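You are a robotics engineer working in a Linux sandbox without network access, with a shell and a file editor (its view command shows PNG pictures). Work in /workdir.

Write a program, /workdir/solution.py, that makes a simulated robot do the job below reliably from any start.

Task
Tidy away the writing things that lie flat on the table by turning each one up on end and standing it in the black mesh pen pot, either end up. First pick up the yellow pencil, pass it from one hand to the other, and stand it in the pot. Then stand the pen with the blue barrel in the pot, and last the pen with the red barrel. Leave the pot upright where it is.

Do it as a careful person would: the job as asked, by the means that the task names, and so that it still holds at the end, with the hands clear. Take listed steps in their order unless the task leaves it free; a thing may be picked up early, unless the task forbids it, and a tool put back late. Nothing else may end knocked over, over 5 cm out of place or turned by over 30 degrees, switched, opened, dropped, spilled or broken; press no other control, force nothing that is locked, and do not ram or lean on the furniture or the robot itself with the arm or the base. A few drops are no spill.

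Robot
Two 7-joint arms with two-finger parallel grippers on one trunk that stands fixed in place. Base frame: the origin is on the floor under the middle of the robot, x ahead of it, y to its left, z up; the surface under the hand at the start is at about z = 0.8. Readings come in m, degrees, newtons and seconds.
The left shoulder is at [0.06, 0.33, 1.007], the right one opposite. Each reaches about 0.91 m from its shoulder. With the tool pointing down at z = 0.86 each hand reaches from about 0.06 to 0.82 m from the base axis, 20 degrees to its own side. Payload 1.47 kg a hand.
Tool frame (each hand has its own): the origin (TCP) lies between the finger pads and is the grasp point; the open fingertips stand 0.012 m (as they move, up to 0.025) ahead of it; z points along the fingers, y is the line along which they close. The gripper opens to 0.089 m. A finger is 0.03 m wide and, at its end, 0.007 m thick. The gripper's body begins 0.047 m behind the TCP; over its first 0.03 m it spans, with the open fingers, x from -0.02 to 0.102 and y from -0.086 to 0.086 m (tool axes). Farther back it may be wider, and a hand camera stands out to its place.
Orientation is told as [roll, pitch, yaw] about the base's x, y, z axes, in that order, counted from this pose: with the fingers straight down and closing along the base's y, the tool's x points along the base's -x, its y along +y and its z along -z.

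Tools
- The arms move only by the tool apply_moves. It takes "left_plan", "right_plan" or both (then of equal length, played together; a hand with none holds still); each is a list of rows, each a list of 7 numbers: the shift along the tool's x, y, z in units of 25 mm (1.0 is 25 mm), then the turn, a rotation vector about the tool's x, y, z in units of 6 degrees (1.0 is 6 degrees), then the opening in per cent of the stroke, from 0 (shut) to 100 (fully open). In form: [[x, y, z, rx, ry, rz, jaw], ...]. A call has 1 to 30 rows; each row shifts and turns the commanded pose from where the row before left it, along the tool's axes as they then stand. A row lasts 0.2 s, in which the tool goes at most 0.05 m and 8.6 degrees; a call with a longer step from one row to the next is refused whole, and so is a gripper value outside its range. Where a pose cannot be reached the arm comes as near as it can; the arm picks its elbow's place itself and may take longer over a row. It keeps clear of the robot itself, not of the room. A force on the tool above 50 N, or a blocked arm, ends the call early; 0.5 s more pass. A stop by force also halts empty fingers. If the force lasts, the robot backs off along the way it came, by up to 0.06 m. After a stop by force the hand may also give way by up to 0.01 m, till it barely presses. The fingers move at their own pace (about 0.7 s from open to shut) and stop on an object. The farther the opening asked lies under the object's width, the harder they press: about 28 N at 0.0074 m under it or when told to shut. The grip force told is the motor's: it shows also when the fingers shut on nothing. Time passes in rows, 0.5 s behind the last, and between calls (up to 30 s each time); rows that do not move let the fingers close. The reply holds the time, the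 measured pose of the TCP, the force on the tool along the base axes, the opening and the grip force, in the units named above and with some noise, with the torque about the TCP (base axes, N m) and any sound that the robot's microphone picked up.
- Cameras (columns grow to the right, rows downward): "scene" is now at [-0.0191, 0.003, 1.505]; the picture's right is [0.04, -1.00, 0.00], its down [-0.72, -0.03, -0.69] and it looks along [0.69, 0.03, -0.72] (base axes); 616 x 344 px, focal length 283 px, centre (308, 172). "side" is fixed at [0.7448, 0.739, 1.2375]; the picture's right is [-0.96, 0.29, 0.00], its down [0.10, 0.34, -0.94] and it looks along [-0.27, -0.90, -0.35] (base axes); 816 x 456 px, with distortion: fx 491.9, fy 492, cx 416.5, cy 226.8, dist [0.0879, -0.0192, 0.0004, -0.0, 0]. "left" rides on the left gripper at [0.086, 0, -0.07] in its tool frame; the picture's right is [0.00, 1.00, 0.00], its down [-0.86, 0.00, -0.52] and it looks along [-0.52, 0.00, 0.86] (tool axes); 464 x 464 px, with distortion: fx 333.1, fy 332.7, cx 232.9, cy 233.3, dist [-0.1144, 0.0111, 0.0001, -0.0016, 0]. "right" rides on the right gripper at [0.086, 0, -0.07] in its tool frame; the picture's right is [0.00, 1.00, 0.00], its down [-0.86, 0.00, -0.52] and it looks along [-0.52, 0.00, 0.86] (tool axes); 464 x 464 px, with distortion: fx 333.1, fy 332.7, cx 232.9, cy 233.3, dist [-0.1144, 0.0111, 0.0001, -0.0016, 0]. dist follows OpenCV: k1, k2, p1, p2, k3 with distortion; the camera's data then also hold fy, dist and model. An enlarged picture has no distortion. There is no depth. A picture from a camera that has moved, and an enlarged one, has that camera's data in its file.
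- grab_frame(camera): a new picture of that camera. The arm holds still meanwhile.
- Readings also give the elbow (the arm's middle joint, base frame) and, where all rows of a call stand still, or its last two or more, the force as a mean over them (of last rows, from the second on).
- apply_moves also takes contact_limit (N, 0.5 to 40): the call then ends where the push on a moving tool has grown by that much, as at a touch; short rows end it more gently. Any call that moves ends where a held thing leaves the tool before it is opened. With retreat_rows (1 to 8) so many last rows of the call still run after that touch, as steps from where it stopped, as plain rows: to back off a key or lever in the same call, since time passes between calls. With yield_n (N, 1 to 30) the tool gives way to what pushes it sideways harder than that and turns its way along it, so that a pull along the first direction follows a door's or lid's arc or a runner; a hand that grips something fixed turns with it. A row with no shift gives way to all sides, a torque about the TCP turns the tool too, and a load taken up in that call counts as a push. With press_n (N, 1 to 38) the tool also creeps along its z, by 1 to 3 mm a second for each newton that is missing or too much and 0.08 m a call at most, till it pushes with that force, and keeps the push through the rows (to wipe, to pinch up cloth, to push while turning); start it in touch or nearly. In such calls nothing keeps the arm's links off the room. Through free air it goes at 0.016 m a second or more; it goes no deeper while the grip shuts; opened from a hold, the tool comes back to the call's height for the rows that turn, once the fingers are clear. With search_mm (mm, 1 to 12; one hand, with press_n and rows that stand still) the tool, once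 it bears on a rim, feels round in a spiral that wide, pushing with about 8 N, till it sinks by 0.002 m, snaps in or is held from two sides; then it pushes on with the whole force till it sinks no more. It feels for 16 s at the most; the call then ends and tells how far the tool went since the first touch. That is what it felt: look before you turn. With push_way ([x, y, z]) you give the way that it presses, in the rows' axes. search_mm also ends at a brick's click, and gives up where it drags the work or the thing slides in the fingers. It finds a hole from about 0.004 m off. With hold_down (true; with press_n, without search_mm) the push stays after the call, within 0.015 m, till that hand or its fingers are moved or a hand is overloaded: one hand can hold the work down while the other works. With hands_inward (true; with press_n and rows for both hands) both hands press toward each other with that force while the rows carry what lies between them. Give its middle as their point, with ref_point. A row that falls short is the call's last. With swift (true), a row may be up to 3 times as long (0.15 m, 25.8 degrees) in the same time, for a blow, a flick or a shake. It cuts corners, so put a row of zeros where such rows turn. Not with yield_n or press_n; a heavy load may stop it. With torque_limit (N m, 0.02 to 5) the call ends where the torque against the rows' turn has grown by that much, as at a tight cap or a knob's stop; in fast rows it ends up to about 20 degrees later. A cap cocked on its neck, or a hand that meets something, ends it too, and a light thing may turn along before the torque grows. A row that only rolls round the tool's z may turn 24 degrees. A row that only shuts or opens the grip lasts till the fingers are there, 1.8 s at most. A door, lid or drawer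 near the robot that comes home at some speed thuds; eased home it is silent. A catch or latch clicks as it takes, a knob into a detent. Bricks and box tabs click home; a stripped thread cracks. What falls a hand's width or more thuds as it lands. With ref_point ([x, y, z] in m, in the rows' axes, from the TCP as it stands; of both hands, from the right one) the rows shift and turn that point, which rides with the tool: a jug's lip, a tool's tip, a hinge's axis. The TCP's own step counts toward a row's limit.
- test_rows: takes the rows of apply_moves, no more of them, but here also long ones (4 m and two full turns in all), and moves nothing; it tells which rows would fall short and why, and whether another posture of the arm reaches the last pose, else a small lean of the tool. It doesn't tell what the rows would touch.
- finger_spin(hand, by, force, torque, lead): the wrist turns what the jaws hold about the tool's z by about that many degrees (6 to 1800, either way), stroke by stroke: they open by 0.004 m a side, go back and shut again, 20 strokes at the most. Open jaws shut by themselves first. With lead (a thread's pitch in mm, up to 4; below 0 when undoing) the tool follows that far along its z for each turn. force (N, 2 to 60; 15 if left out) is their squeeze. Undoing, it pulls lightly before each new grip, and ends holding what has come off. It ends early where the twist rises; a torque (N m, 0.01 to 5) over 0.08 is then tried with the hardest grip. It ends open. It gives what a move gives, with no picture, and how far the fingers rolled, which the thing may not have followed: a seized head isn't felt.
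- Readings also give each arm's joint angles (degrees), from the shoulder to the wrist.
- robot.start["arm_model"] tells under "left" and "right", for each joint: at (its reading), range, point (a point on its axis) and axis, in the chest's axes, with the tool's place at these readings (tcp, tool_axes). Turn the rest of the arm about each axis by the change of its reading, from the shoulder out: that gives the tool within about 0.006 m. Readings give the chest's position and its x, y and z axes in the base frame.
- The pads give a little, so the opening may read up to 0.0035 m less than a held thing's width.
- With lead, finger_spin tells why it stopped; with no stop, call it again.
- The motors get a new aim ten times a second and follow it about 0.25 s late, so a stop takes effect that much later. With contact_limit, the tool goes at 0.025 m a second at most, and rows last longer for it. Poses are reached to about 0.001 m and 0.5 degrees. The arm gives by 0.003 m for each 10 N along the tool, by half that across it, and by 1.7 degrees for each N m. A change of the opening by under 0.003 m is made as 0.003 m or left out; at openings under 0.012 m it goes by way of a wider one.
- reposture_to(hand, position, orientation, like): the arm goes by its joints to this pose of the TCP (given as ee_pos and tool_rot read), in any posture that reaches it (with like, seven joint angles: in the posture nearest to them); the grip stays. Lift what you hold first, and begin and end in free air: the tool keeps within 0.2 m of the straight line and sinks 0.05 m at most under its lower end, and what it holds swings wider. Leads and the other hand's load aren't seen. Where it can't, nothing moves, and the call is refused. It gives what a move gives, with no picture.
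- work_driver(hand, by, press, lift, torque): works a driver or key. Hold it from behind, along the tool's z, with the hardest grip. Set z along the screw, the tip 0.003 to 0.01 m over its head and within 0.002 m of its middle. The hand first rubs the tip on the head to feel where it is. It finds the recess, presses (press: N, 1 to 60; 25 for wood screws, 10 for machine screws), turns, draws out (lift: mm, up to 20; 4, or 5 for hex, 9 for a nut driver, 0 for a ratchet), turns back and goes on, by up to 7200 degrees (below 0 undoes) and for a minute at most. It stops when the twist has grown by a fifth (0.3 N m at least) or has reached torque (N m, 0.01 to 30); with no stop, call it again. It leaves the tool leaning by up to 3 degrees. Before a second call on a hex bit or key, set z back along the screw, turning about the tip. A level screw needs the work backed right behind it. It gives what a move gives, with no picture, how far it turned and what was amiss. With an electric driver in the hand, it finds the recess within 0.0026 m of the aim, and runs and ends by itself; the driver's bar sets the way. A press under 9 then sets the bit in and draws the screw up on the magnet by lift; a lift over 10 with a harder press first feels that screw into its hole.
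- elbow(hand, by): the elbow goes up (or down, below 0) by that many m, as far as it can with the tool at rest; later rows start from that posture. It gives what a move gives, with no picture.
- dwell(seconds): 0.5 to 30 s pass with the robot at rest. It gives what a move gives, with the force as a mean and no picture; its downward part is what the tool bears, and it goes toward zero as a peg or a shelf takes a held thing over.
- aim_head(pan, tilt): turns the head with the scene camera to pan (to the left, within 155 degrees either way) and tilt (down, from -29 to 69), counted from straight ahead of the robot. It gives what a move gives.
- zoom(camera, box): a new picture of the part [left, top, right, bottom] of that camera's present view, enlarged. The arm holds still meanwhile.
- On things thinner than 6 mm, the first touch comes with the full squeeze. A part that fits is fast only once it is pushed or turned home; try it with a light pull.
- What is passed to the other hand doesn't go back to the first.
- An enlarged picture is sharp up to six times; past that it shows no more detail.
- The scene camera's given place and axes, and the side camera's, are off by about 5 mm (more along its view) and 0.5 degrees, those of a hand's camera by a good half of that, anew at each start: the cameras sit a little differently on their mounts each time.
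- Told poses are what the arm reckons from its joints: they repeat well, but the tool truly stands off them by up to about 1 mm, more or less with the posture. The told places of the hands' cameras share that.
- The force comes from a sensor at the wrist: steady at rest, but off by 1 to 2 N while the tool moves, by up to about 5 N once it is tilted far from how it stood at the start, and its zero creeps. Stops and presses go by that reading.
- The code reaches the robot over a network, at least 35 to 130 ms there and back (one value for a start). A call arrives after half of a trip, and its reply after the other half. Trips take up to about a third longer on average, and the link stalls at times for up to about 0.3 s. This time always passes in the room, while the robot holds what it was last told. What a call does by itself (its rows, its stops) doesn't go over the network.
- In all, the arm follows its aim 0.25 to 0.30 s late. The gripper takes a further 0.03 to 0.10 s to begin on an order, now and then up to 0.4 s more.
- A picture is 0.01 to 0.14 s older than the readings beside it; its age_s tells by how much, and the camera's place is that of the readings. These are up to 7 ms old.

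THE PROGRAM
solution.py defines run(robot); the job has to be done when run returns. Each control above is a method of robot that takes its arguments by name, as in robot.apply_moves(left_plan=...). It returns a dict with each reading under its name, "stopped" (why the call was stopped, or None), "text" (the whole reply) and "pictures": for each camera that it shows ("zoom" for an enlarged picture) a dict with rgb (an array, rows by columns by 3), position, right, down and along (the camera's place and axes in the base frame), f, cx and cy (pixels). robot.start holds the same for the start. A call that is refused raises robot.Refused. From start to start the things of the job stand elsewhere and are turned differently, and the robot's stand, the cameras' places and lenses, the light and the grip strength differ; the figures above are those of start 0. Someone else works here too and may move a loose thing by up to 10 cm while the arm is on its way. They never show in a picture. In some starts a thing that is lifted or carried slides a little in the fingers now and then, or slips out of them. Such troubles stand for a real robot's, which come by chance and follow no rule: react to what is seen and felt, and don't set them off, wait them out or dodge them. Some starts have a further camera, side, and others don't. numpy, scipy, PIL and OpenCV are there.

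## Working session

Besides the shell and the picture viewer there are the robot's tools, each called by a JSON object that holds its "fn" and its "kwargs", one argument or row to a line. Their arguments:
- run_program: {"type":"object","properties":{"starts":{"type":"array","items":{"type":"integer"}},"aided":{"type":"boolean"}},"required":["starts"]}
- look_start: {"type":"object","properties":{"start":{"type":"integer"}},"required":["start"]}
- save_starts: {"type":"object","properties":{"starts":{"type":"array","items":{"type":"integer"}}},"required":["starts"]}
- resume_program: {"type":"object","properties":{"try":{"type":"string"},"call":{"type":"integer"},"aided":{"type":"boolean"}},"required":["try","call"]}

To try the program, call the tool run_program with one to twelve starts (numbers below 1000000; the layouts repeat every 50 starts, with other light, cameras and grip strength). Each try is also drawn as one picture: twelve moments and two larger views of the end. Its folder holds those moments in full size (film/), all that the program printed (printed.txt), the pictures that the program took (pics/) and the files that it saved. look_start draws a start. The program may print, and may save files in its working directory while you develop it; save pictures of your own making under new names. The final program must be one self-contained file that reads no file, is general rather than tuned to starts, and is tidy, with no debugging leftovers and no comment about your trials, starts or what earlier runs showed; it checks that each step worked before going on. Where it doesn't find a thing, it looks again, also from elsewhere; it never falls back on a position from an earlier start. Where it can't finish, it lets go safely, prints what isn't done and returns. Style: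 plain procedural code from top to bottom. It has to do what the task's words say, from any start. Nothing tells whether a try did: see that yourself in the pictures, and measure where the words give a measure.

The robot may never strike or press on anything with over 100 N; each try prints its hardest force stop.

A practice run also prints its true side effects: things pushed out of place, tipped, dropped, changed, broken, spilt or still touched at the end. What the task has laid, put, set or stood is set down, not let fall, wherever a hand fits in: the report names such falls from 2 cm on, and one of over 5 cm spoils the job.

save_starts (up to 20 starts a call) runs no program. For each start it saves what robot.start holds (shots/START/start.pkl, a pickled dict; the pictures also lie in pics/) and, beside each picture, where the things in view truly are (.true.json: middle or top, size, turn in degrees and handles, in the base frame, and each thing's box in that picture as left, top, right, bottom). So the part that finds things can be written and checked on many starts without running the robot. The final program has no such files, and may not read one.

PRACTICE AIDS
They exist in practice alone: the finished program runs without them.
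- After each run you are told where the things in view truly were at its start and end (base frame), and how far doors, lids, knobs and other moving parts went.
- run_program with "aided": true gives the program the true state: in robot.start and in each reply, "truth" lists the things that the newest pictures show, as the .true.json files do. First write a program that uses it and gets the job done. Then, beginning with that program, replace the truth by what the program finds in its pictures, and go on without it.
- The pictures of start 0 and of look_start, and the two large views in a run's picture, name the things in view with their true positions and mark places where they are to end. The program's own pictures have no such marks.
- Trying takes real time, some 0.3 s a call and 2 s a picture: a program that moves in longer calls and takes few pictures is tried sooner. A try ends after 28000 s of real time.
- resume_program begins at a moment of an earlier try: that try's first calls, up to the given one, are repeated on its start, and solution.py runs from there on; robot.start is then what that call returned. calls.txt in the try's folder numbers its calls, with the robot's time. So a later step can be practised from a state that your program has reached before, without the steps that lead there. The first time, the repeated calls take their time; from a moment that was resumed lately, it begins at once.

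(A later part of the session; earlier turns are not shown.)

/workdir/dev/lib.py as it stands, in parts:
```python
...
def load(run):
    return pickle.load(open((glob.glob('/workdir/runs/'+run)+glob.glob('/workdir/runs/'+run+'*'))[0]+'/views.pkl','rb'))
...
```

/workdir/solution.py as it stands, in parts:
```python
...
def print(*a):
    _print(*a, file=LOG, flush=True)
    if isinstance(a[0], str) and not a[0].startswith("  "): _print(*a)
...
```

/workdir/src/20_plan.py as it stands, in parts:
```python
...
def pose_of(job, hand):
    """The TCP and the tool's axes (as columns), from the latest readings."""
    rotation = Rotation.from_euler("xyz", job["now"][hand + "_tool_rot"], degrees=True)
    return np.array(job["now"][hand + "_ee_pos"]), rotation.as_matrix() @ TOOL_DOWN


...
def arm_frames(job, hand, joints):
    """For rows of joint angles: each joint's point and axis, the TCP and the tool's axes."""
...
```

```bash
cd /workdir && cat src/30_act.py
```

```text
# ---------------------------------------------------------------- moving

def move(job, hand, stations, opening=None, step=0.035, rest=1, **options):
    """Lead a hand straight through (TCP, axes) stations. True if the moves ran to their end."""
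    if opening is not None:
        job["opening"][hand] = opening
    jaw = 100 * job["opening"][hand] / STROKE
    tcp, tool = pose_of(job, hand)
    rows = []
    for next_tcp, next_tool in stations:
        twist = Rotation.from_matrix(tool.T @ next_tool).as_rotvec(degrees=True)
        count = int(np.ceil(max(np.linalg.norm(next_tcp - tcp) / step, np.linalg.norm(twist) / 8) - 1e-6))
        for i in range(count):
            axes = tool @ Rotation.from_rotvec(twist * i / count, degrees=True).as_matrix()
            rows.append([*((next_tcp - tcp) @ axes / count / 0.025), *(twist / count / 6), jaw])
        tcp, tool = next_tcp, next_tool
    rows += [[0, 0, 0, 0, 0, 0, jaw]] * rest
    for first in range(0, len(rows), 30):
        job["now"] = job["robot"].apply_moves(**{hand + "_plan": np.array(rows[first:first + 30]).tolist()}, **options)
        if lost_load(job, hand) or job["now"]["stopped"]:
            return False
    return True


def shift(job, hand, by, **options):
    tcp, tool = pose_of(job, hand)
    return move(job, hand, [(tcp + by, tool)], **options)


def set_fingers(job, hand, opening):
    move(job, hand, [], opening, rest=3)


def grips(job, hand, name):
    """Whether the fingers stand about as far apart as the stick is thick."""
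    return -0.005 < job["now"][hand + "_gripper_width"] - 2 * STICKS[name]["radius"] < 0.007


def lost_load(job, hand):
    """Whether a stick has just slipped out of this hand, which is then noted as empty."""
    lost = hand in job["held"] and not grips(job, hand, job["held"][hand][0])
    if lost:
        print(f"The {job['held'].pop(hand)[0]} slipped out of the {hand} hand.")
    return lost


def travel(job, hand, tcp, tool, opening=None):
    """Bring a hand to a pose, starting from a good posture. True if it got there."""
    return unwind(job, hand) and route(job, hand, tcp, tool, opening)


def unwind(job, hand):
    """If the shoulder has worked round toward its stop, take up the planned posture again in free air.

    False if the hand lost its load meanwhile."""
    tcp, tool = pose_of(job, hand)
    free = np.array([np.clip(tcp[0], 0.45, 0.52), tcp[1], max(tcp[2], TABLE_Z + 0.28)])
    (planned, like), _ = postures(job, hand, np.array([tcp, free]), np.array([tool, tool]))
    loaded = hand in job["held"]
    if not -120 < job["now"][hand + "_joint angles"][0] - planned[0] < 60 and route(job, hand, free, tool):
        orientation = Rotation.from_matrix(tool @ TOOL_DOWN).as_euler("xyz", degrees=True)
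        try:
            job["now"] = job["robot"].reposture_to(hand=hand, position=free.tolist(),
                                                   orientation=orientation.tolist(), like=like.tolist())
        except job["robot"].Refused as refusal:
            print(f"The {hand} arm keeps its posture: {refusal}")
        lost_load(job, hand)
    return loaded == (hand in job["held"])


def route(job, hand, tcp, tool, opening=None):
    """Bring a hand to a pose by a way that keeps clear of things. True if it got there."""
    start, start_tool = pose_of(job, hand)
    joints = np.array(job["now"][hand + "_joint angles"])
    (goal,), (goal_strain,) = postures(job, hand, tcp[None], tool[None])
    if not np.isfinite(goal_strain):
        return False
    count = 3 + int(max(np.linalg.norm(tcp - start) / 0.03, np.abs(goal - joints)[4:].max() / 7))
    turning = arm_frames(job, hand, np.linspace(joints, goal, count))[3]
    turning[-1] = tool
    widest = max(opening or 0, job["now"][hand + "_gripper_width"])
    ways = []
    for height, front in every(TABLE_Z + np.array([0, 0.15, 0.22, 0.3, 0.38]), (1.0, 0.68, 0.6, 0.52)):
        raised = [np.maximum(end, [-1, -1, height]) for end in (start, tcp)]
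        drawn = [np.minimum(end, [front, 1, 2]) for end in raised]
        stations = ([(spot, start_tool) for spot in spots_along(start, raised[0], drawn[0])]
                    + list(zip(np.linspace(*drawn, count), turning))[1:]
                    + [(spot, tool) for spot in spots_along(drawn[1], raised[1], tcp)])
        tcps, tools = (np.array(part) for part in zip(*stations))
        strain, room = assess(job, hand, tcps, tools, widest, job["held"].get(hand), in_transit=True)
        cost = (np.exp(-room / 0.012).sum() * 4 + 100 * (room < 0).sum() + np.minimum(strain, 30).max() / 3
                + 2 * np.linalg.norm(np.diff([start, *tcps], axis=0), axis=1).sum())
        ways.append((cost, stations, (height, front, room.min(), strain.max())))
    note("travel", hand, tcp, goal, min(ways, key=lambda way: way[0])[::2])
    if not move(job, hand, min(ways, key=lambda way: way[0])[1], opening):
        return False
    note("arrive", np.linalg.norm(pose_of(job, hand)[0] - tcp), turn_needed(job, hand, tool), np.abs(goal - job["now"][hand + "_joint angles"]).max())
    return np.linalg.norm(pose_of(job, hand)[0] - tcp) < 0.015 and turn_needed(job, hand, tool) < 4


def spots_along(*corners):
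    """Points about 3 cm apart along a line with corners, without its first."""
    return [spot for a, b in zip(corners, corners[1:])
            for spot in np.linspace(a, b, 1 + int(np.ceil(np.linalg.norm(b - a) / 0.03)))[1:]]


def park(job, hand):
    """Bring an empty hand high to its own side, out of the way, with its camera on the air over the pot."""
    home = np.array([0.56, SIDE[hand] * 0.55, TABLE_Z + 0.36])
    sight = unit(np.minimum(job["pot"], [0.85, 1, 1]) + (HOVER + 0.07) * UP - home)
    tool = stick_frames(unit(np.cross(sight, np.cross(sight, UP))), sight) @ turn("y", CAMERA_TILT)
    tcp = home - tool @ CAMERA_PLACE
    if np.linalg.norm(pose_of(job, hand)[0] - tcp) > 0.02 or turn_needed(job, hand, tool) > 3:
        travel(job, hand, tcp, tool, STROKE)


def feel_down(job, hand, tcp, tool, way_out=UP):
    """Lower the fingertips till they touch the table at this pose. False if they meet something else."""
    for height, step in ((0.014, 0.005), (0.003, 0.002), (-0.006, 0.001)):
        if not move(job, hand, [(tcp + height * way_out, tool)], step=step, contact_limit=3):
            break
    note("touch", pose_of(job, hand)[0] - tcp)
    return pose_of(job, hand)[0][2] - tcp[2] < 0.003


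# ---------------------------------------------------------------- looking

def hand_view(job, hand, share=1.0):
    """A picture from a hand's camera: the middle of its view, so large a share of its width."""
    half = np.array(job["robot"].start["pictures"][hand]["rgb"].shape[1::-1]) / 2
    box = [int(edge) for edge in (*(half - share * half), *(half + share * half))]
    view = with_layers(job["robot"].zoom(camera=hand, box=box)["pictures"]["zoom"])
    view["position"] = view["position"] + pose_of(job, hand)[1] @ job["shift"][hand]
    return view


def scene_view(job, target, half_width):
    """An enlarged picture from the head that shows so much to each side of a point."""
    scene = job["scene"]
    size = np.array(scene["rgb"].shape[1::-1])
    half = size * min(0.5, half_width * scene["f"] / ((target - scene["position"]) @ scene["along"]) / size[0])
    centre = np.clip(project(scene, target - job["shift"]["scene"]), half, size - half)
    box = [int(edge) for edge in (*(centre - half), *(centre + half))]
    view = with_layers(job["robot"].zoom(camera="scene", box=box)["pictures"]["zoom"])
    view["position"] = view["position"] + job["shift"]["scene"]
    return view


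def bring_camera(job, target, hands=tuple(SIDE)):
    """Bring the camera of the hand that gets there best over a point. Returns that hand."""
    plan = cheapest([plan_view(job, hand, target) for hand in hands])
    park(job, OTHER[plan["hand"]])
    travel(job, plan["hand"], plan["tcp"], plan["tool"], STROKE)
    calibrate(job, plan["hand"])
    return plan["hand"]


def table_views(job):
    """Pictures of the table, one by one: from the head, again with the arms aside, then from the hands."""
    for arms_aside in (False, True):
        if arms_aside:
            park(job, "left")
            park(job, "right")
        for x, y in itertools.product((0.68, 0.42), (0.0, 0.28, -0.28)):
            yield scene_view(job, np.array([x, y, TABLE_Z]), 0.32)
    for hand in ("right", "left"):
        for x, y in ((0.5, 0.05), (0.72, 0.05), (0.72, 0.35), (0.5, 0.35)):
            yield hand_view(job, bring_camera(job, np.array([x, SIDE[hand] * y, TABLE_Z + 0.05]), [hand]))


def calibrate(job, hand):
    """Find where an open hand's camera truly sits, unless an earlier picture has shown the fingers clearly."""
    if job["clearness"][hand] < 0.6:
        shift_found, clearness = camera_shift(hand_view(job, hand), *pose_of(job, hand))
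        if clearness > job["clearness"][hand]:
            job["shift"][hand], job["clearness"][hand] = job["shift"][hand] + shift_found, clearness


def look_at_lid(job):
    lid = find_lid(scene_view(job, np.array([0.8, 0.0, TABLE_Z + 0.1]), 0.55))
    note("lid", lid)
    job["boxes"] = DESK_ENDS + ([] if lid is None else [lid])


def survey(job):
    """Find the pot and the lid, and line the three cameras up with the arms."""
    job["now"] = job["robot"].aim_head(pan=5, tilt=48)
    job["scene"] = job["robot"].grab_frame(camera="scene")["pictures"]["scene"]
    for hand in SIDE:
        calibrate(job, hand)
        park(job, hand)
    look_at_lid(job)
    for view in table_views(job):
        pot = find_pot(view)
        if pot is None:
            continue
        job["pot"] = pot
        pot = find_pot(hand_view(job, bring_camera(job, pot + POT_HEIGHT / 2 * UP)), pot, 0.12)
        if pot is None:
            continue
        job["pot"] = pot
        from_head = find_pot(scene_view(job, pot + POT_HEIGHT / 2 * UP, 0.18), pot, 0.05)
        if from_head is not None:
            job["shift"]["scene"] = pot - from_head
            job["boxes"][len(DESK_ENDS):] = [box + pot - from_head for box in job["boxes"][len(DESK_ENDS):]]
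        return
    raise RuntimeError("the pen pot was not found")


def note_pot(job, view, tolerance):
    """Note the pot's new place if a picture shows that it stands elsewhere."""
    pot = find_pot(view, job["pot"], 0.12)
    if pot is not None and np.linalg.norm(pot - job["pot"]) > tolerance:
        job["standing"] = {name: (middle + pot - job["pot"], way) for name, (middle, way) in job["standing"].items()}
        job["pot"] = pot


def look_into_pot(job, hands=tuple(SIDE)):
    """Note what stands in the pot, and how: seen from above by one hand, from afar by the other and the head."""
    target = job["pot"] + 0.07 * UP
    hand = bring_camera(job, target, hands)
    views = [hand_view(job, hand), hand_view(job, OTHER[hand], 0.55), scene_view(job, target, 0.18)]
    note_pot(job, views[0], 0)
    for view in views[1:]:
        pot = find_pot(view, job["pot"], 0.015)
        if pot is not None:
            view["position"] = view["position"] + job["pot"] - pot
    poses = {name: find_standing(views, name, job["pot"], 0.12 if name in job["standing"] else 0.33)
             for name in job["lifted"]}
    job["standing"] = {name: pose for name, pose in poses.items() if pose is not None}
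    job["lying"] = {name: pose for name, pose in job["lying"].items() if name not in job["standing"]}


def locate(job, name):
    """Find a stick on the table, noting on the way where the others lie; failing that, in the pot."""
    job["lying"].pop(name, None)
    if any(name in note_lying(job, view) for view in table_views(job)):
        return
    for hand in SIDE:
        look_into_pot(job, [hand])
        if name in job["standing"]:
            return
    raise RuntimeError(f"the {name} was not found")


def note_lying(job, view):
    """Note the sticks that a picture shows lying beside the pot; return their names."""
    poses = {name: find_lying(view, name) for name in STICKS if name not in job["standing"]}
    poses = {name: pose for name, pose in poses.items() if pose is not None
             and np.linalg.norm(stick_points(name, *pose) - job["pot"], axis=1).min() > POT_RADIUS - 0.003}
    job["lying"].update(poses)
    return list(poses)


def check_hold(job, hand, view, side_view=None):
    """Note how the stick now sits in the hand. False if it cannot be seen there."""
    held = find_held(view, job["held"][hand], *pose_of(job, hand), side_view)
    if held is not None:
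        job["held"][hand] = held
    note("hold", hand)
    return held is not None


# ---------------------------------------------------------------- the steps of the job

def choose_pick(job, name, hands, tilt_costs):
    """A grip that serves for the next step; failing that, a way to bring the stick into the open."""
    pose = job["lying"][name]
    plan = cheapest([plan_grasp(job, hand, name, *pose, tilt_costs[hand]) for hand in hands])
    if plan["cost"] > DETOUR_COST:
        any_tilt = dict.fromkeys((-30, -15, 0, 15, 30, 45), 0.0)
        detour = cheapest([plan_grasp(job, hand, name, *pose, any_tilt, anyhow=True) for hand in hands]
                          + [plan_rake(job, hand, name, *pose) for hand in hands])
        if detour["cost"] + DETOUR_COST < plan["cost"]:
            plan = detour
    note("pick", name, plan["hand"], plan["kind"], plan["cost"], plan["dbg"])
    if not np.isfinite(plan["cost"]):
        raise RuntimeError(f"the {name} lies where no hand can get at it")
    return plan


def pick_up(job, name, hands, to_pass):
    """One try at lifting a stick. It may also end with the stick lying in a better place."""
    tilt_costs = standing_costs(job, hands, name)
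    if to_pass:
        tilt_costs = {hand: {tilt: TILTS[tilt] + min(tilt_costs[OTHER[hand]].values()) for tilt in TILTS} for hand in hands}
    plan = choose_pick(job, name, hands, tilt_costs)
    hand = plan["hand"]
    park(job, OTHER[hand])
    for _ in range(4):
        if not travel(job, hand, plan["tcp"] + 0.06 * plan["way_out"], plan["tool"], plan["opening"]):
            return
        if name not in note_lying(job, hand_view(job, hand)):
            if name in job["lifted"]:
                look_into_pot(job, [hand])
            return
        earlier, plan = plan, choose_pick(job, name, [hand], tilt_costs)
        if np.linalg.norm(plan["tcp"] - earlier["tcp"]) < 0.015 and turn_needed(job, hand, plan["tool"]) < 8:
            break
    else:
        return
    move(job, hand, [(plan["tcp"] + 0.04 * plan["way_out"], plan["tool"])], plan["opening"], step=0.015)
    if not feel_down(job, hand, plan["tcp"], plan["tool"], plan["way_out"]):
        shift(job, hand, 0.06 * plan["way_out"])
        return
    if plan["kind"] == "rake":
        shift(job, hand, 0.0012 * UP)
        shift(job, hand, plan["stroke"], step=0.005, contact_limit=8)
        shift(job, hand, 0.06 * plan["way_out"])
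        return
    shift(job, hand, 0.0006 * UP)
    set_fingers(job, hand, 0)
    if not grips(job, hand, name) or (plan["kind"] == "grip" and not
                                      find_held(hand_view(job, hand), plan["held"], *pose_of(job, hand))):
        set_fingers(job, hand, plan["opening"])
        shift(job, hand, 0.06 * UP)
        return
    job["held"][hand] = plan["held"]
    job["lifted"].add(name)
    del job["lying"][name]
    if shift(job, hand, 0.06 * UP, step=0.015) and plan["kind"] == "shift":
        lay_down(job, hand)


def lay_down(job, hand):
    """Lay the held stick on the table, in the open, and let go."""
    tcp, tool = plan_lay(job, hand)
    if travel(job, hand, tcp + 0.05 * UP, tool):
        feel_down(job, hand, tcp, tool)
        job["held"].pop(hand, None)
        set_fingers(job, hand, 0.03)
        shift(job, hand, 0.06 * UP)


def pass_over(job, giver):
    """Pass the held stick to the other hand. True once that hand alone has had it."""
    taker = OTHER[giver]
    name = job["held"][giver][0]
    plan = plan_pass(job, giver, standing_costs(job, [taker], name)[taker]) if check_hold(job, giver, hand_view(job, giver)) else None
    if plan is None or not np.isfinite(plan["cost"]):
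        lay_down(job, giver)
        return False
    note("pass", plan["cost"], plan["dbg"])

    def target():
        tcp, tool = pose_of(job, giver)
        _, middle, way = job["held"][giver]
        middle, way = tcp + tool @ middle, tool @ way
        return middle, way, *taking_pose(name, middle, way, tcp, tool, plan["tilt"])

    if not travel(job, giver, plan["tcp"], plan["tool"]):
        return False
    middle, way, tcp, tool = target()
    if not travel(job, taker, tcp - 0.06 * tool[:, 2], tool, TAKE_OPENING):
        return False
    if not check_hold(job, giver, hand_view(job, giver), scene_view(job, middle, 0.14)):
        return False
    middle, way, tcp, tool = target()
    move(job, taker, [(tcp - 0.04 * tool[:, 2], tool)])
    move(job, taker, [(tcp, tool)], step=0.005, contact_limit=5)
    set_fingers(job, taker, 0)
    if not grips(job, taker, name):
        shift(job, taker, -0.06 * tool[:, 2], opening=TAKE_OPENING)
        return False
    job["held"] = {taker: in_tool(name, middle, way, *pose_of(job, taker))}
    set_fingers(job, giver, TAKE_OPENING)
    shift(job, giver, -0.06 * pose_of(job, giver)[1][:, 2])
    if not lost_load(job, taker):
        job["passed"][name] = taker
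    park(job, giver)
    return name in job["passed"]


def standing_pose(job, hand, plan):
    """The pose that puts the held stick, as it now sits in the hand, where the plan has it."""
    tilt, foot = long_part(job["held"][hand])
    tool = plan["frame"] @ turn("y", tilt)
    return job["pot"] + plan["spot"] - tool @ foot, tool


def bring_over_pot(job, hand):
    """Hang the held stick over the pot, till a picture shows both where the plan needs them. The plan, or None."""
    for arrivals in range(6):
        view, side_view = hand_view(job, hand), None
        if arrivals:
            side_view = hand_view(job, OTHER[hand], 0.4)
            note_pot(job, view, 0.008)
        if not check_hold(job, hand, view, side_view):
            return None
        plan = plan_stand(job, hand, job["held"][hand])
        note("stand", plan["cost"], plan["dbg"])
        if not np.isfinite(plan["cost"]):
            return None
        tcp, tool = standing_pose(job, hand, plan)
        if arrivals and np.linalg.norm(pose_of(job, hand)[0] - tcp - HOVER * UP) < 0.012 and turn_needed(job, hand, tool) < 5:
            return plan
        if not travel(job, hand, tcp + HOVER * UP, tool):
            return None
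    return None


def stand_in_pot(job, hand):
    """Lower the held stick into the pot and let go just over its floor. True if it was let go there."""
    plan = bring_over_pot(job, hand)
    if plan is None:
        return False
    tcp, tool = standing_pose(job, hand, plan)
    for height, step, limit in ((HOVER, 0.005, 4), (0.02, 0.005, 3), (0, 0.0015, 2)):
        if not move(job, hand, [(tcp + height * UP, tool)], step=step, contact_limit=limit):
            break
    view = hand_view(job, hand)
    if hand not in job["held"] or pose_of(job, hand)[0][2] > tcp[2] + 0.01 or find_pot(view, job["pot"], 0.004, 0.4) is None:
        note_pot(job, view, 0.008)
        job["blocked"].append(plan["spot"])
        move(job, hand, [(tcp + HOVER * UP, tool)], step=0.01)
        return False
    note("release", hand)
    del job["held"][hand]
    set_fingers(job, hand, LET_GO)
    shift(job, hand, 0.012 * UP - 0.015 * tool[:, 2], step=0.005)
    shift(job, hand, 0.06 * UP - 0.04 * tool[:, 2], step=0.02)
    return True


def put_away(job, name):
    """Work on one stick, from whatever state it is in, till it is seen standing in the pot."""
    setbacks = 0
    for _ in range(30):
        hands = [job["passed"][name]] if name in job["passed"] else list(SIDE)
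        to_pass = name == "pencil" and name not in job["passed"]
        holder = next(iter(job["held"]), None)
        if holder is None or lost_load(job, holder):
            setbacks = 0
            locate(job, name)
            if name in job["lying"]:
                pick_up(job, name, hands, to_pass)
        elif setbacks == 2:
            lay_down(job, holder)
            if not job["held"]:
                look_into_pot(job)
        elif to_pass:
            setbacks = 0 if pass_over(job, holder) else setbacks + 1
        else:
            stand_in_pot(job, holder)
            setbacks += 1
            if not job["held"]:
                look_into_pot(job)
        if name in job["standing"]:
            return
    raise RuntimeError(f"the {name} would not go into the pot")


def let_go(job, hand):
    """Lay down what the hand holds; if it cannot get to a good place for that, lower it where it is."""
    lay_down(job, hand)
    if job["held"].pop(hand, None):
        shift(job, hand, (TABLE_Z - pose_of(job, hand)[0][2]) * UP, step=0.003, contact_limit=3)
        set_fingers(job, hand, 0.03)
        shift(job, hand, 0.06 * UP)


def run(robot):
    job = {"robot": robot, "now": robot.start, "arms": robot.start["arm_model"],
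           "opening": dict.fromkeys(SIDE, STROKE), "clearness": dict.fromkeys(SIDE, 0.45),
           "shift": {camera: np.zeros(3) for camera in (*SIDE, "scene")},
           "pot": np.array([2.0, 0.0, TABLE_Z]), "boxes": list(DESK_ENDS),
           "lying": {}, "standing": {}, "held": {}, "lifted": set(), "passed": {}, "blocked": []}
    note("job", job)
    try:
        survey(job)
        for name in 2 * list(STICKS):
            if name not in job["standing"]:
                job["blocked"] = []
                put_away(job, name)
    except (RuntimeError, robot.Refused) as trouble:
        print(f"Cannot go on: {trouble}.")
    for hand in list(job["held"]):
        let_go(job, hand)
    for hand in SIDE:
        park(job, hand)
    left_over = [name for name in STICKS if name not in job["standing"]]
    print("Not in the pot: " + ", ".join(left_over) if left_over else "All three stand in the pot.")
    if "pencil" not in job["passed"]:
        print("The pencil was not passed from one hand to the other.")
```

```bash
cd /workdir && cat dev/wrap.py dev/build.sh dev/f.sh dev/ed.py dev/brief.py dev/t_held.py; ls dev
```

```text
# ======== development wrapper
import pickle, sys, time, traceback
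np.set_printoptions(precision=4, suppress=True, linewidth=250)
DEV = {"truth": {}, "views": [], "calls": 0, "tt": {}}
NM = {'pencil': 'pencil', 'blue pen': 'blue ballpoint pen', 'red pen': 'red ballpoint pen'}
def _f(x):
    if isinstance(x, (float, np.floating)): return '%.4g' % round(float(x), 4)
    if isinstance(x, np.ndarray) and x.ndim: return '[' + ' '.join(_f(y) for y in x) + ']'
    if isinstance(x, (tuple, list)): return '(' + ' '.join(_f(y) for y in x) + ')'
    return str(x)
def note(*a):
    if a[0] == "job": DEV["job"] = a[1]; return
    job = DEV["job"]; T = DEV["truth"]; extra = ""
    if a[0] == "lying":
        if a[3] < 0.12: return
        t = T.get(NM[a[1]])
        if t: extra = "err " + _f(np.array([*((a[2][:2] - t['centre'][:2]) * 1000), (np.degrees(a[2][2]) - t['yaw'] + 180) % 360 - 180]).round(1))
    if a[0] == "pot" and 'pen pot' in T: extra = "err " + _f(((a[1] - T['pen pot']['centre'][:2]) * 1000).round(1))
    if a[0] in ("hold", "release") and a[1] in job["held"]:
        n, m, w = job["held"][a[1]]; p, R = pose_of(job, a[1]); t = T.get(NM[n]); W = R @ w
        extra = f"tilt {long_part(job['held'][a[1]])[0]:.1f} mid {_f((m*1000).round(1))} elev {np.degrees(np.arcsin(W[2])):.1f}"
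        if t: extra += f" TRUE mid {_f((((t['centre'] - p) @ R) * 1000).round(1))} tilt {t.get('tilt')} z {t.get('foot_top_z')}"
    if a[0] == "standing" and NM[a[1]] in T: extra = str({k: T[NM[a[1]]].get(k) for k in ('centre', 'yaw', 'tilt')})
    print("  #", *[_f(x) for x in a], extra)
class Spy:
    def __init__(s, r): s.r = r; s.start = r.start; s.Refused = r.Refused; s.see(r.start)
    def see(s, out):
        for t in out.get("truth") or []:
            old = DEV["truth"].get(t["name"]); DEV["truth"][t["name"]] = t
            if old and t["name"] in (*NM.values(), "pen pot") and old["centre"][2] < 0.86 and t["centre"][2] < 0.86 and np.linalg.norm(np.subtract(old["centre"], t["centre"])[:2]) > 0.008:
                print("  ! moved", t["name"], old["centre"], old.get("yaw"), "->", t["centre"], t.get("yaw"))
    def __getattr__(s, k):
        def call(**kw):
            out = getattr(s.r, k)(**kw); DEV["calls"] += 1; s.see(out)
            who = [f.name for f in traceback.extract_stack()[:-1]][-4:]
            if k == "apply_moves":
                h = "left" if "left_plan" in kw else "right"; ex = ""
                held = DEV["job"]["held"].get(h)
                if held and NM[held[0]] in [t["name"] for t in out.get("truth") or []]:
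                    p, R = pose_of({"now": out}, h); ex = "inhand " + _f((((DEV["truth"][NM[held[0]]]['centre'] - p) @ R) * 1000).round(0))
                print(DEV["calls"], out["t"], h[0], len(kw[h + "_plan"]), ">".join(w for w in who if w not in ("move", "put_away", "_run", "run")), out[h + "_ee_pos"], "w", out[h + "_gripper_width"], "F", out[h + "_contact_force"], "q", [round(x) for x in out[h + "_joint angles"]], ex, (out["stopped"] or "").replace("the force on the tool changed by as much as was asked", "TOUCH").split("; the commanded")[0][:150], [(a, b) for a, b in out.items() if "sound" in a or "short" in a or "heard" in a] or "")
            if k == "reposture_to": print("  # REPOSTURE", kw["hand"], np.round(DEV["job"]["now"][kw["hand"] + "_joint angles"]), np.round(out[kw["hand"] + "_joint angles"]), out["t"], out["stopped"])
            if k == "zoom":
                job = DEV["job"]; pic = dict(out["pictures"]["zoom"]); pic["rgb"] = cv2.imencode(".png", pic["rgb"])[1]
                DEV["views"].append(dict(call=DEV["calls"], cam=kw["camera"], who=who, pic=pic, truth=dict(DEV["truth"]), seen=[t["name"] for t in out.get("truth") or []], now={a: b for a, b in job["now"].items() if a not in ("pictures", "truth")},
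                    **{a: pickle.loads(pickle.dumps(job[a])) for a in ("shift", "held", "pot", "lying", "standing")}))
                print(DEV["calls"], "zoom", kw["camera"], "view", len(DEV["views"]) - 1, ">".join(who[-3:-1]))
            return out
        return call
_run = run
_print = print
LOG = open("log.txt", "w") if __name__ != "lib" else None
def print(*a):
    _print(*a, file=LOG, flush=True)
    if isinstance(a[0], str) and not a[0].startswith("  "): _print(*a)
def run(robot):
    try: _run(Spy(robot))
    except Exception: print(" ".join(l.strip() for l in traceback.format_exc().splitlines()[-7:] if "^^" not in l))
    pickle.dump(DEV["views"], open("views.pkl", "wb"))
cd /workdir; cat src/*.py dev/wrap.py > solution.py; python3 -m py_compile solution.py
L () 
{ 
    grep -v "# travel\|# arrive" runs/$1/log.txt | awk -v a=$2 -v b=$3 '/^[0-9]+ /{n=$1} n>=a&&n<=b' | cut -c1-${4:-230}
}
def sub(s,a,b,new):
    i=s.index(a); j=s.index(b,i+1) if b else len(s); return s[:i]+new+s[j:]
def rep(s,a,b):
    assert s.count(a)==1,(s.count(a),a); return s.replace(a,b)
import sys,glob,re
# short account of each try
for d in [d for p in sys.argv[1:] for d in sorted(glob.glob('runs/'+p+'*'))]:
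    out=[]; 
    for l in open(d+'/log.txt'):
        l=l.rstrip()
        if m:=re.match(r'  # pick (.*?) (left|right) (\w+) (\S+) (.*)',l): s=f"{m[1][0].upper()}:{m[3]}{m[2][0].upper()}{float(m[4]):.0f}"
        elif m:=re.match(r'  # pass (\S+)',l): s=f"pass{float(m[1]):.0f}"
        elif m:=re.match(r'  # stand (\S+)',l): s=f"st{float(m[1]):.0f}"
        elif m:=re.match(r'  # release .*z \[(\S+),',l): s=f"rel{(float(m[1])-.8)*1000:.0f}"
        elif m:=re.match(r'  # hold .* mid \[(.*?)\].*TRUE mid \[(.*?)\]',l):
            e=max(abs(float(a)-float(b)) for a,b in zip(m[1].split(),m[2].split())); s=f"HOLDERR{e:.0f}" if e>4 else None
        elif m:=re.match(r'  # held .*swing (\S+) slide (\S+)',l): s=f"SLID({m[1]},{float(m[2])*1000:.0f})" if abs(float(m[1]))>3 or abs(float(m[2]))>0.004 else None
        elif m:=re.match(r'  # arrive (\S+) (\S+) (\S+)',l): s=f"MISS({m[1]},{m[2]},{m[3]})" if float(m[1])>0.008 or float(m[2])>3 or float(m[3])>100 else None
        elif m:=re.match(r'  # travel .* (\S+) (\S+)\)\)',l): s=f"TIGHT({m[1]},{m[2]})" if float(m[1])<0.002 else None
        elif 'REPOSTURE' in l: s='REPO'
        elif l.startswith('  ! moved'): s='MOVED:'+l.split()[2]+l.split()[3][:3]
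        elif m:=re.match(r'(\d+) \S+ [lr] \d+ (\S+).*',l):
            s=None
            if 'lay_down>set_f' in l: s='LAY'
            elif 'stopped' in l and 'feel_down' not in l: s=f"STOP{m[1]}:{m[2].split('>')[0]}:"+l.split('):')[-1].strip()[:14]
            elif "[('" in l: s=m[1]+l[l.index("[('"):][:80]
            elif 'table_views>close' in l: s='search'
        elif re.match(r'\d+ zoom|  #',l): s=None
        else: s='|'+l[:200]
        if s: out.append(s)
    print(d[5:],' '.join(out).replace('|The pencil slipped out of the ','|slipP ').replace('All three stand in the pot.','OK')[:700])
import sys; sys.path.insert(0,'dev')
from lib import *
import time
for run in sys.argv[1:]:
  V=load(run)
  for i,v in enumerate(V):
    h=v['cam']
    if h not in v['held']: continue
    if v['who'][-2]=='stand_in_pot' and run>='009': continue
    view=view_of(v); tcp,tool=pose_of(v,h); name,m,w=v['held'][h]
    t=v['truth'][NM[name]]; NOTES.clear(); t0=time.time()
    r=find_held(view,v['held'][h],tcp,tool)
    tm=(t['centre']-tcp)@tool
    print(run,i,name,'prior err',((m-tm)*1000).round(1),'err',None if r is None else ((r[1]-tm)*1000).round(1),[np.round(x,4) if not isinstance(x,str) else x for x in NOTES[-1][2:]].__repr__().replace('np.float64','').replace('array',''),round(time.time()-t0,2))
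brief.py
build.sh
ed.py
f.sh
g.png
grip.py
held.txt
held_sum.py
layer.py
lib.py
m1.png
m2.png
m3.png
mont.py
summ.py
t_fing.py
t_held.py
t_layer.py
t_lying.py
t_plan.py
t_pot.py
t_prof.py
t_see.py
t_stand.py
views.py
wrap.py
```

```bash
cd /workdir && ls runs/014_start24; . dev/f.sh; grep -n "arrive" runs/014_start24/log.txt | awk '$4>0.05' | head -3; grep -n "arrive" runs/014_start24/log.txt | awk '$4>0.05' | head -1 | cut -d: -f1 | xargs -I{} awk -v n={} 'NR>=n-14&&NR<=n+8' runs/014_start24/log.txt | cut -c1-240; head -5 runs/014_start24/calls.txt | cut -c1-300; cat dev/lib.py
```

```text
calls.txt
film
film.png
log.txt
pics
printed.txt
solution.py
views.pkl
172:  # arrive 0.1571 12.02 34.42 
181:  # arrive 0.1559 12.11 34.44 
190:  # arrive 0.1559 12.03 34.43 
  # standing pencil [0.0322 0.0135 -0.0275 -0.0182] 0.5231 {'centre': [0.475, 0.021, 0.876], 'yaw': -152.0, 'tilt': 67}
80 zoom scene view 27 <genexpr>>table_views
81 zoom scene view 28 <genexpr>>table_views
82 zoom scene view 29 <genexpr>>table_views
83 zoom scene view 30 <genexpr>>table_views
  # lying red pen [0.3385 -0.1332 0.9727] 0.8524 err [-7.5 -2.2 -0.3]
  # pick red pen left grip 1.037 (1 45 0 0 0.018) 
  # travel right [0.5462 -0.4401 1.166] [-30.71 26.73 -0.2079 55.19 38.13 120.9 65.35] (0.9263 (0.8 1 0.0912 0)) 
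84 183.0 r 30 park>travel>route [0.5309, -0.313, 1.1362] w 0.0889 F [-0.1, -0.1, -0.3] q [0, 10, -17, 81, 33, 106, 22]   
85 185.6 r 10 park>travel>route [0.5471, -0.4402, 1.167] w 0.0889 F [0.1, -0.1, -0.2] q [-17, 29, -24, 53, 48, 126, 61]   
  # arrive 0.0015 0.2666 24.09 
  # travel left [0.3064 -0.1804 0.8883] [91 52.15 -23.72 62.11 -16.18 97.19 128.9] (1.833 (1.02 1 0.0607 0.4421)) 
86 191.1 l 30 pick_up>travel>route [0.3279, -0.1248, 1.0338] w 0.0296 F [-0.1, 0.2, 0.2] q [66, 42, 11, 50, -32, 121, 128]   
87 191.9 l 1 pick_up>travel>route [0.3277, -0.1247, 1.0336] w 0.0296 F [0.0, -0.1, 0.3] q [66, 42, 11, 50, -32, 121, 128]   
  # arrive 0.1571 12.02 34.42 
88 zoom scene view 31 <genexpr>>table_views
89 zoom scene view 32 <genexpr>>table_views
90 zoom scene view 33 <genexpr>>table_views
91 zoom scene view 34 <genexpr>>table_views
  # lying red pen [0.3385 -0.1335 0.9701] 0.8617 err [-7.5 -2.5 -0.4]
  # pick red pen left grip 0.4409 (1 45 0 0 0.018) 
  # travel left [0.3062 -0.1806 0.8883] [91.06 52.09 -23.74 62.23 -16.23 97.07 128.8] (0.373 (0.8 1 0.0534 0)) 
92 198.0 l 8 pick_up>travel>route [0.3277, -0.1248, 1.0323] w 0.0296 F [0.0, -0.1, 0.3] q [66, 42, 11, 50, -32, 121, 128]   
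1 1.1 s aim_head
2 1.2 s grab_frame
3 1.3 s zoom
4 8.2 s apply_moves
5 14.9 s apply_moves
import glob, pickle, sys, cv2, numpy as np
np.set_printoptions(precision=4, suppress=True, linewidth=250)
NOTES=[]
def note(*a): NOTES.append(a)
exec(''.join(open(f).read() for f in sorted(glob.glob('/workdir/src/*.py'))))
NM = {'pencil': 'pencil', 'blue pen': 'blue ballpoint pen', 'red pen': 'red ballpoint pen'}
def load(run):
    return pickle.load(open((glob.glob('/workdir/runs/'+run)+glob.glob('/workdir/runs/'+run+'*'))[0]+'/views.pkl','rb'))
def view_of(v):
    pic=dict(v['pic']); pic['rgb']=cv2.imdecode(pic['rgb'],1); view=with_layers(pic)
    if v['cam']=='scene': view['position']=view['position']+v['shift']['scene']
    else: view['position']=view['position']+pose_of(v,v['cam'])[1]@v['shift'][v['cam']]
    return view
```

```bash
cd /workdir && cat src/00_head.py src/10_see.py src/20_plan.py > solution.py && cat >> solution.py <<'EOF'
def run(robot):
    job = {"robot": robot, "now": robot.start}
    print(robot.start["text"][:600])
    tcp, tool = pose_of(job, "left")
    for goal in ([0.3064,-0.1804,0.8883],[0.3064,-0.1804,1.03],[0.3277,-0.1247,0.8883],[0.38,-0.18,0.8883]):
        d=(np.array(goal)-tcp)@tool/0.025
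        out=robot.test_rows(left_plan=[[*d,0,0,0,30]])
        print(goal, {k:v for k,v in out.items() if k not in ("pictures","truth")})
EOF
```

```text
(no output)
```

{"fn": "resume_program", "kwargs": {
  "try": "014_start24",
  "call": 86,
  "aided": true
}}

```text
start 24: the program ran to its end; ended at 191 s after 4 calls; force stops 0; side effects: none; picture: runs/015_start24/film.png
truly, at the start (base frame, m): pencil middle [0.616, 0.337, 0.804], turned -105.0 degrees; pen pot middle [0.488, 0.03, 0.849], turned -6.0 degrees; blue ballpoint pen middle [0.557, -0.146, 0.805], turned -8.0 degrees; red ballpoint pen middle [0.346, -0.131, 0.805], turned 56.0 degrees; red pen button middle [0.308, -0.189, 0.805], slid to -0.0 (shut 0.0, open 0.005); blue pen button middle [0.488, -0.137, 0.805], slid to -0.0 (shut 0.0, open 0.005); teal clipboard latch middle [0.776, -0.048, 1.063], turned to -0.0 degrees (shut 0.0, open 30.0)
truly, at the end (base frame, m): pencil middle [0.475, 0.021, 0.876], turned -152.0 degrees; pen pot middle [0.488, 0.03, 0.849], turned -6.0 degrees; blue ballpoint pen middle [0.498, 0.004, 0.869], turned 104.0 degrees; red ballpoint pen middle [0.346, -0.131, 0.805], turned 56.0 degrees; blue pen button middle [0.501, -0.003, 0.938], slid to -0.0 (shut 0.0, open 0.005); red pen button middle [0.308, -0.189, 0.805], slid to -0.0 (shut 0.0, open 0.005); visit form middle [0.445, -0.442, 0.8], its own corners [[0.309, -0.329, 0.8], [0.302, -0.545, 0.801], [0.581, -0.555, 0.8], [0.588, -0.339, 0.8]], 100% lying open; charging dock middle [0.695, -0.65, 0.823], turned -90.0 degrees
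truly, parts that move: red pen button slides from 0 (shut) to 5 (open) mm: -0 at the start, -0 to -0 on the way, -0 at the end; blue pen button slides from 0 (shut) to 5 (open) mm: -0 at the start, -0 to -0 on the way, -0 at the end; teal clipboard latch turns from 0 (shut) to 30 (open) degrees: -0 at the start, -0 to -0 on the way, -0 at the end; teal clipboard clip turns from 0 (shut) to 50 (open) degrees: -0 at the start, -0 to -0 on the way, -0 at the end; teal clipboard lid turns from 0 (shut) to 110 (open) degrees: 91.1 at the start, 91.1 to 91.1 on the way, 91.1 at the end; left top drawer slides from 0 (shut) to 420 (open) mm: 0 at the start, 0 to 0 on the way, 0 at the end; ink pad lid turns from 0 (shut) to 115 (open) degrees: -0 at the start, -0 to -0 on the way, -0 at the end; teal clipboard pen flap turns from 0 (shut) to 91 (open) degrees: -0 at the start, -0 to -0 on the way, -0 at the end
t: 191.1
left_ee_pos: [0.3281, -0.1246, 1.0338]
left_tool_rot: [-9.3, 39.1, -122.6]
left_contact_force: [-0.1, 0.2, 0.2]
left_wrist_torque: [-0.05, -0.01, 0.02]
left_gripper_width: 0.0296
left_grasp_force: 0.0
left_joint angles: [66.5, 42.1, 10.6, 49.5, -31.7, 121.4, 128.4]
left_elbow: [0.1449, 0.1112, 1.19]
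left hand out of reach, approached as far as the arm can: row 23 (row 23: the arm would meet the other arm; short by 0.007 m and 1.0 degrees)
right_ee_pos: [0.5467, -0.4399, 1.1677]
right_tool_rot: [-0.1, -41.8, 97.3]
right_contact_force: [-0.3, 0.0, 0.0]
right_wrist_torque: [0.01, -0.04, 
[0.3064, -0.1804, 0.8883] {'stopped': None, 'text': 'left hand would fall short: row 1 (row 1: the arm would meet the other arm; short by 0.156 m and 0.0 degrees; no clear posture reaches the last pose from here; it does with the tool turned by [-14.0, -2.0, -5.0] degrees about the base axes)', 'left hand would fall short': 'row 1 (row 1: the arm would meet the other arm; short by 0.156 m and 0.0 degrees; no clear posture reaches the last pose from here; it does with the tool turned by [-14.0, -2.0, -5.0] degrees about the base axes)'}
[0.3064, -0.1804, 1.03] {'stopped': None, 'text': 'left hand would fall short: row 1 (row 1: the arm would meet the other arm; short by 0.059 m and 0.0 degrees; no clear posture reaches the last pose from here; it does with the tool turned by [-12.0, -20.0, -19.0] degrees about the base axes)', 'left hand would fall short': 'row 1 (row 1: the arm would meet the other arm; short by 0.059 m and 0.0 degrees; no clear posture reaches the last pose from here; it does with the tool turned by [-12.0, -20.0, -19.0] degrees about the base axes)'}
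[0.3277, -0.1247, 0.8883] {'stopped': None, 'text': 'every row is in reach', 'every row is in reach': ''}
[0.38, -0.18, 0.8883] {'stopped': None, 'text': 'left hand would fall short: row 1 (row 1: the arm is stretched; short by 0.021 m and 0.0 degrees; no clear posture reaches the last pose from here; it does with the tool turned by [-6.0, -10.0, -9.0] degrees about the base axes)', 'left hand would fall short': 'row 1 (row 1: the arm is stretched; short by 0.021 m and 0.0 degrees; no clear posture reaches the last pose from here; it does with the tool turned by [-6.0, -10.0, -9.0] degrees about the base axes)'}
```

```bash
cd /workdir && cat > dev/t_arms.py <<'EOF'
import sys,re; sys.path.insert(0,'dev')
from lib import *
st=pickle.load(open('shots/24/start.pkl','rb')); job={'now':st,'arms':st['arm_model']}
def links(h,q):
    p,a,tcp,tool=arm_frames(job,h,np.array([q],float)); return p[0],tcp[0]
def pts(h,q):
    p,t=links(h,q); c=[p[1],p[3],p[5],t]
    return np.concatenate([np.linspace(a,b,10) for a,b in zip(c,c[1:])])
ql=[66.5, 42.1, 10.6, 49.5, -31.7, 121.4, 128.4]; qr=[-17, 29, -24, 53, 48, 126, 61]
print(links('left',ql)); print(links('right',qr))
D=np.linalg.norm(pts('left',ql)[:,None]-pts('right',qr),axis=-1); print(D.min(),np.unravel_index(D.argmin(),D.shape))
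res=[]
for d in sorted(glob.glob('runs/01[0-4]*')):
    q={}; best=(9,)
    for l in open(d+'/log.txt'):
        if m:=re.match(r'(\d+) \S+ ([lr]) \d+ (\S+).* q (\[.*?\])',l):
            q[m[2]]=eval(m[4])
            if len(q)==2:
                D=np.linalg.norm(pts('left',q['l'])[:22,None]-pts('right',q['r'])[:22],axis=-1)
                best=min(best,(round(D.min(),3),d,m[1],m[3],[int(x) for x in np.unravel_index(D.argmin(),D.shape)]))
    res.append(best)
for r in sorted(res)[:8]: print(r)
EOF
python3 dev/t_arms.py
```

```text
(array([[ 0.0602,  0.3299,  1.007 ],
       [ 0.0602,  0.3299,  1.007 ],
       [ 0.1385,  0.1497,  1.2244],
       [ 0.1449,  0.1108,  1.1898],
       [ 0.2457, -0.2182,  1.2602],
       [ 0.2457, -0.2182,  1.2602],
       [ 0.2981, -0.2163,  1.1486]]), array([ 0.328 , -0.1247,  1.0339]))
(array([[ 0.06  , -0.3301,  1.007 ],
       [ 0.06  , -0.3301,  1.007 ],
       [ 0.1958, -0.3717,  1.2633],
       [ 0.2297, -0.4044,  1.24  ],
       [ 0.5003, -0.5837,  1.374 ],
       [ 0.5003, -0.5837,  1.374 ],
       [ 0.561 , -0.5374,  1.2772]]), array([ 0.5473, -0.438 ,  1.166 ]))
0.18711044839083296 (np.int64(19), np.int64(8))
(np.float64(0.17), 'runs/012_start16', '90', 'pick_up>shift', [18, 3])
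(np.float64(0.188), 'runs/014_start24', '102', 'pick_up>travel>route', [19, 8])
(np.float64(0.278), 'runs/014_start25', '93', 'pick_up>travel>route', [19, 7])
(np.float64(0.283), 'runs/010_start20', '151', 'pick_up>feel_down', [19, 0])
(np.float64(0.305), 'runs/012_start18', '93', 'pick_up>travel', [19, 0])
(np.float64(0.312), 'runs/013_start18', '98', 'pick_up>travel>route', [19, 4])
(np.float64(0.321), 'runs/013_start21', '41', 'pass_over', [21, 21])
(np.float64(0.323), 'runs/010_start4', '65', 'lay_down>travel', [0, 17])
```

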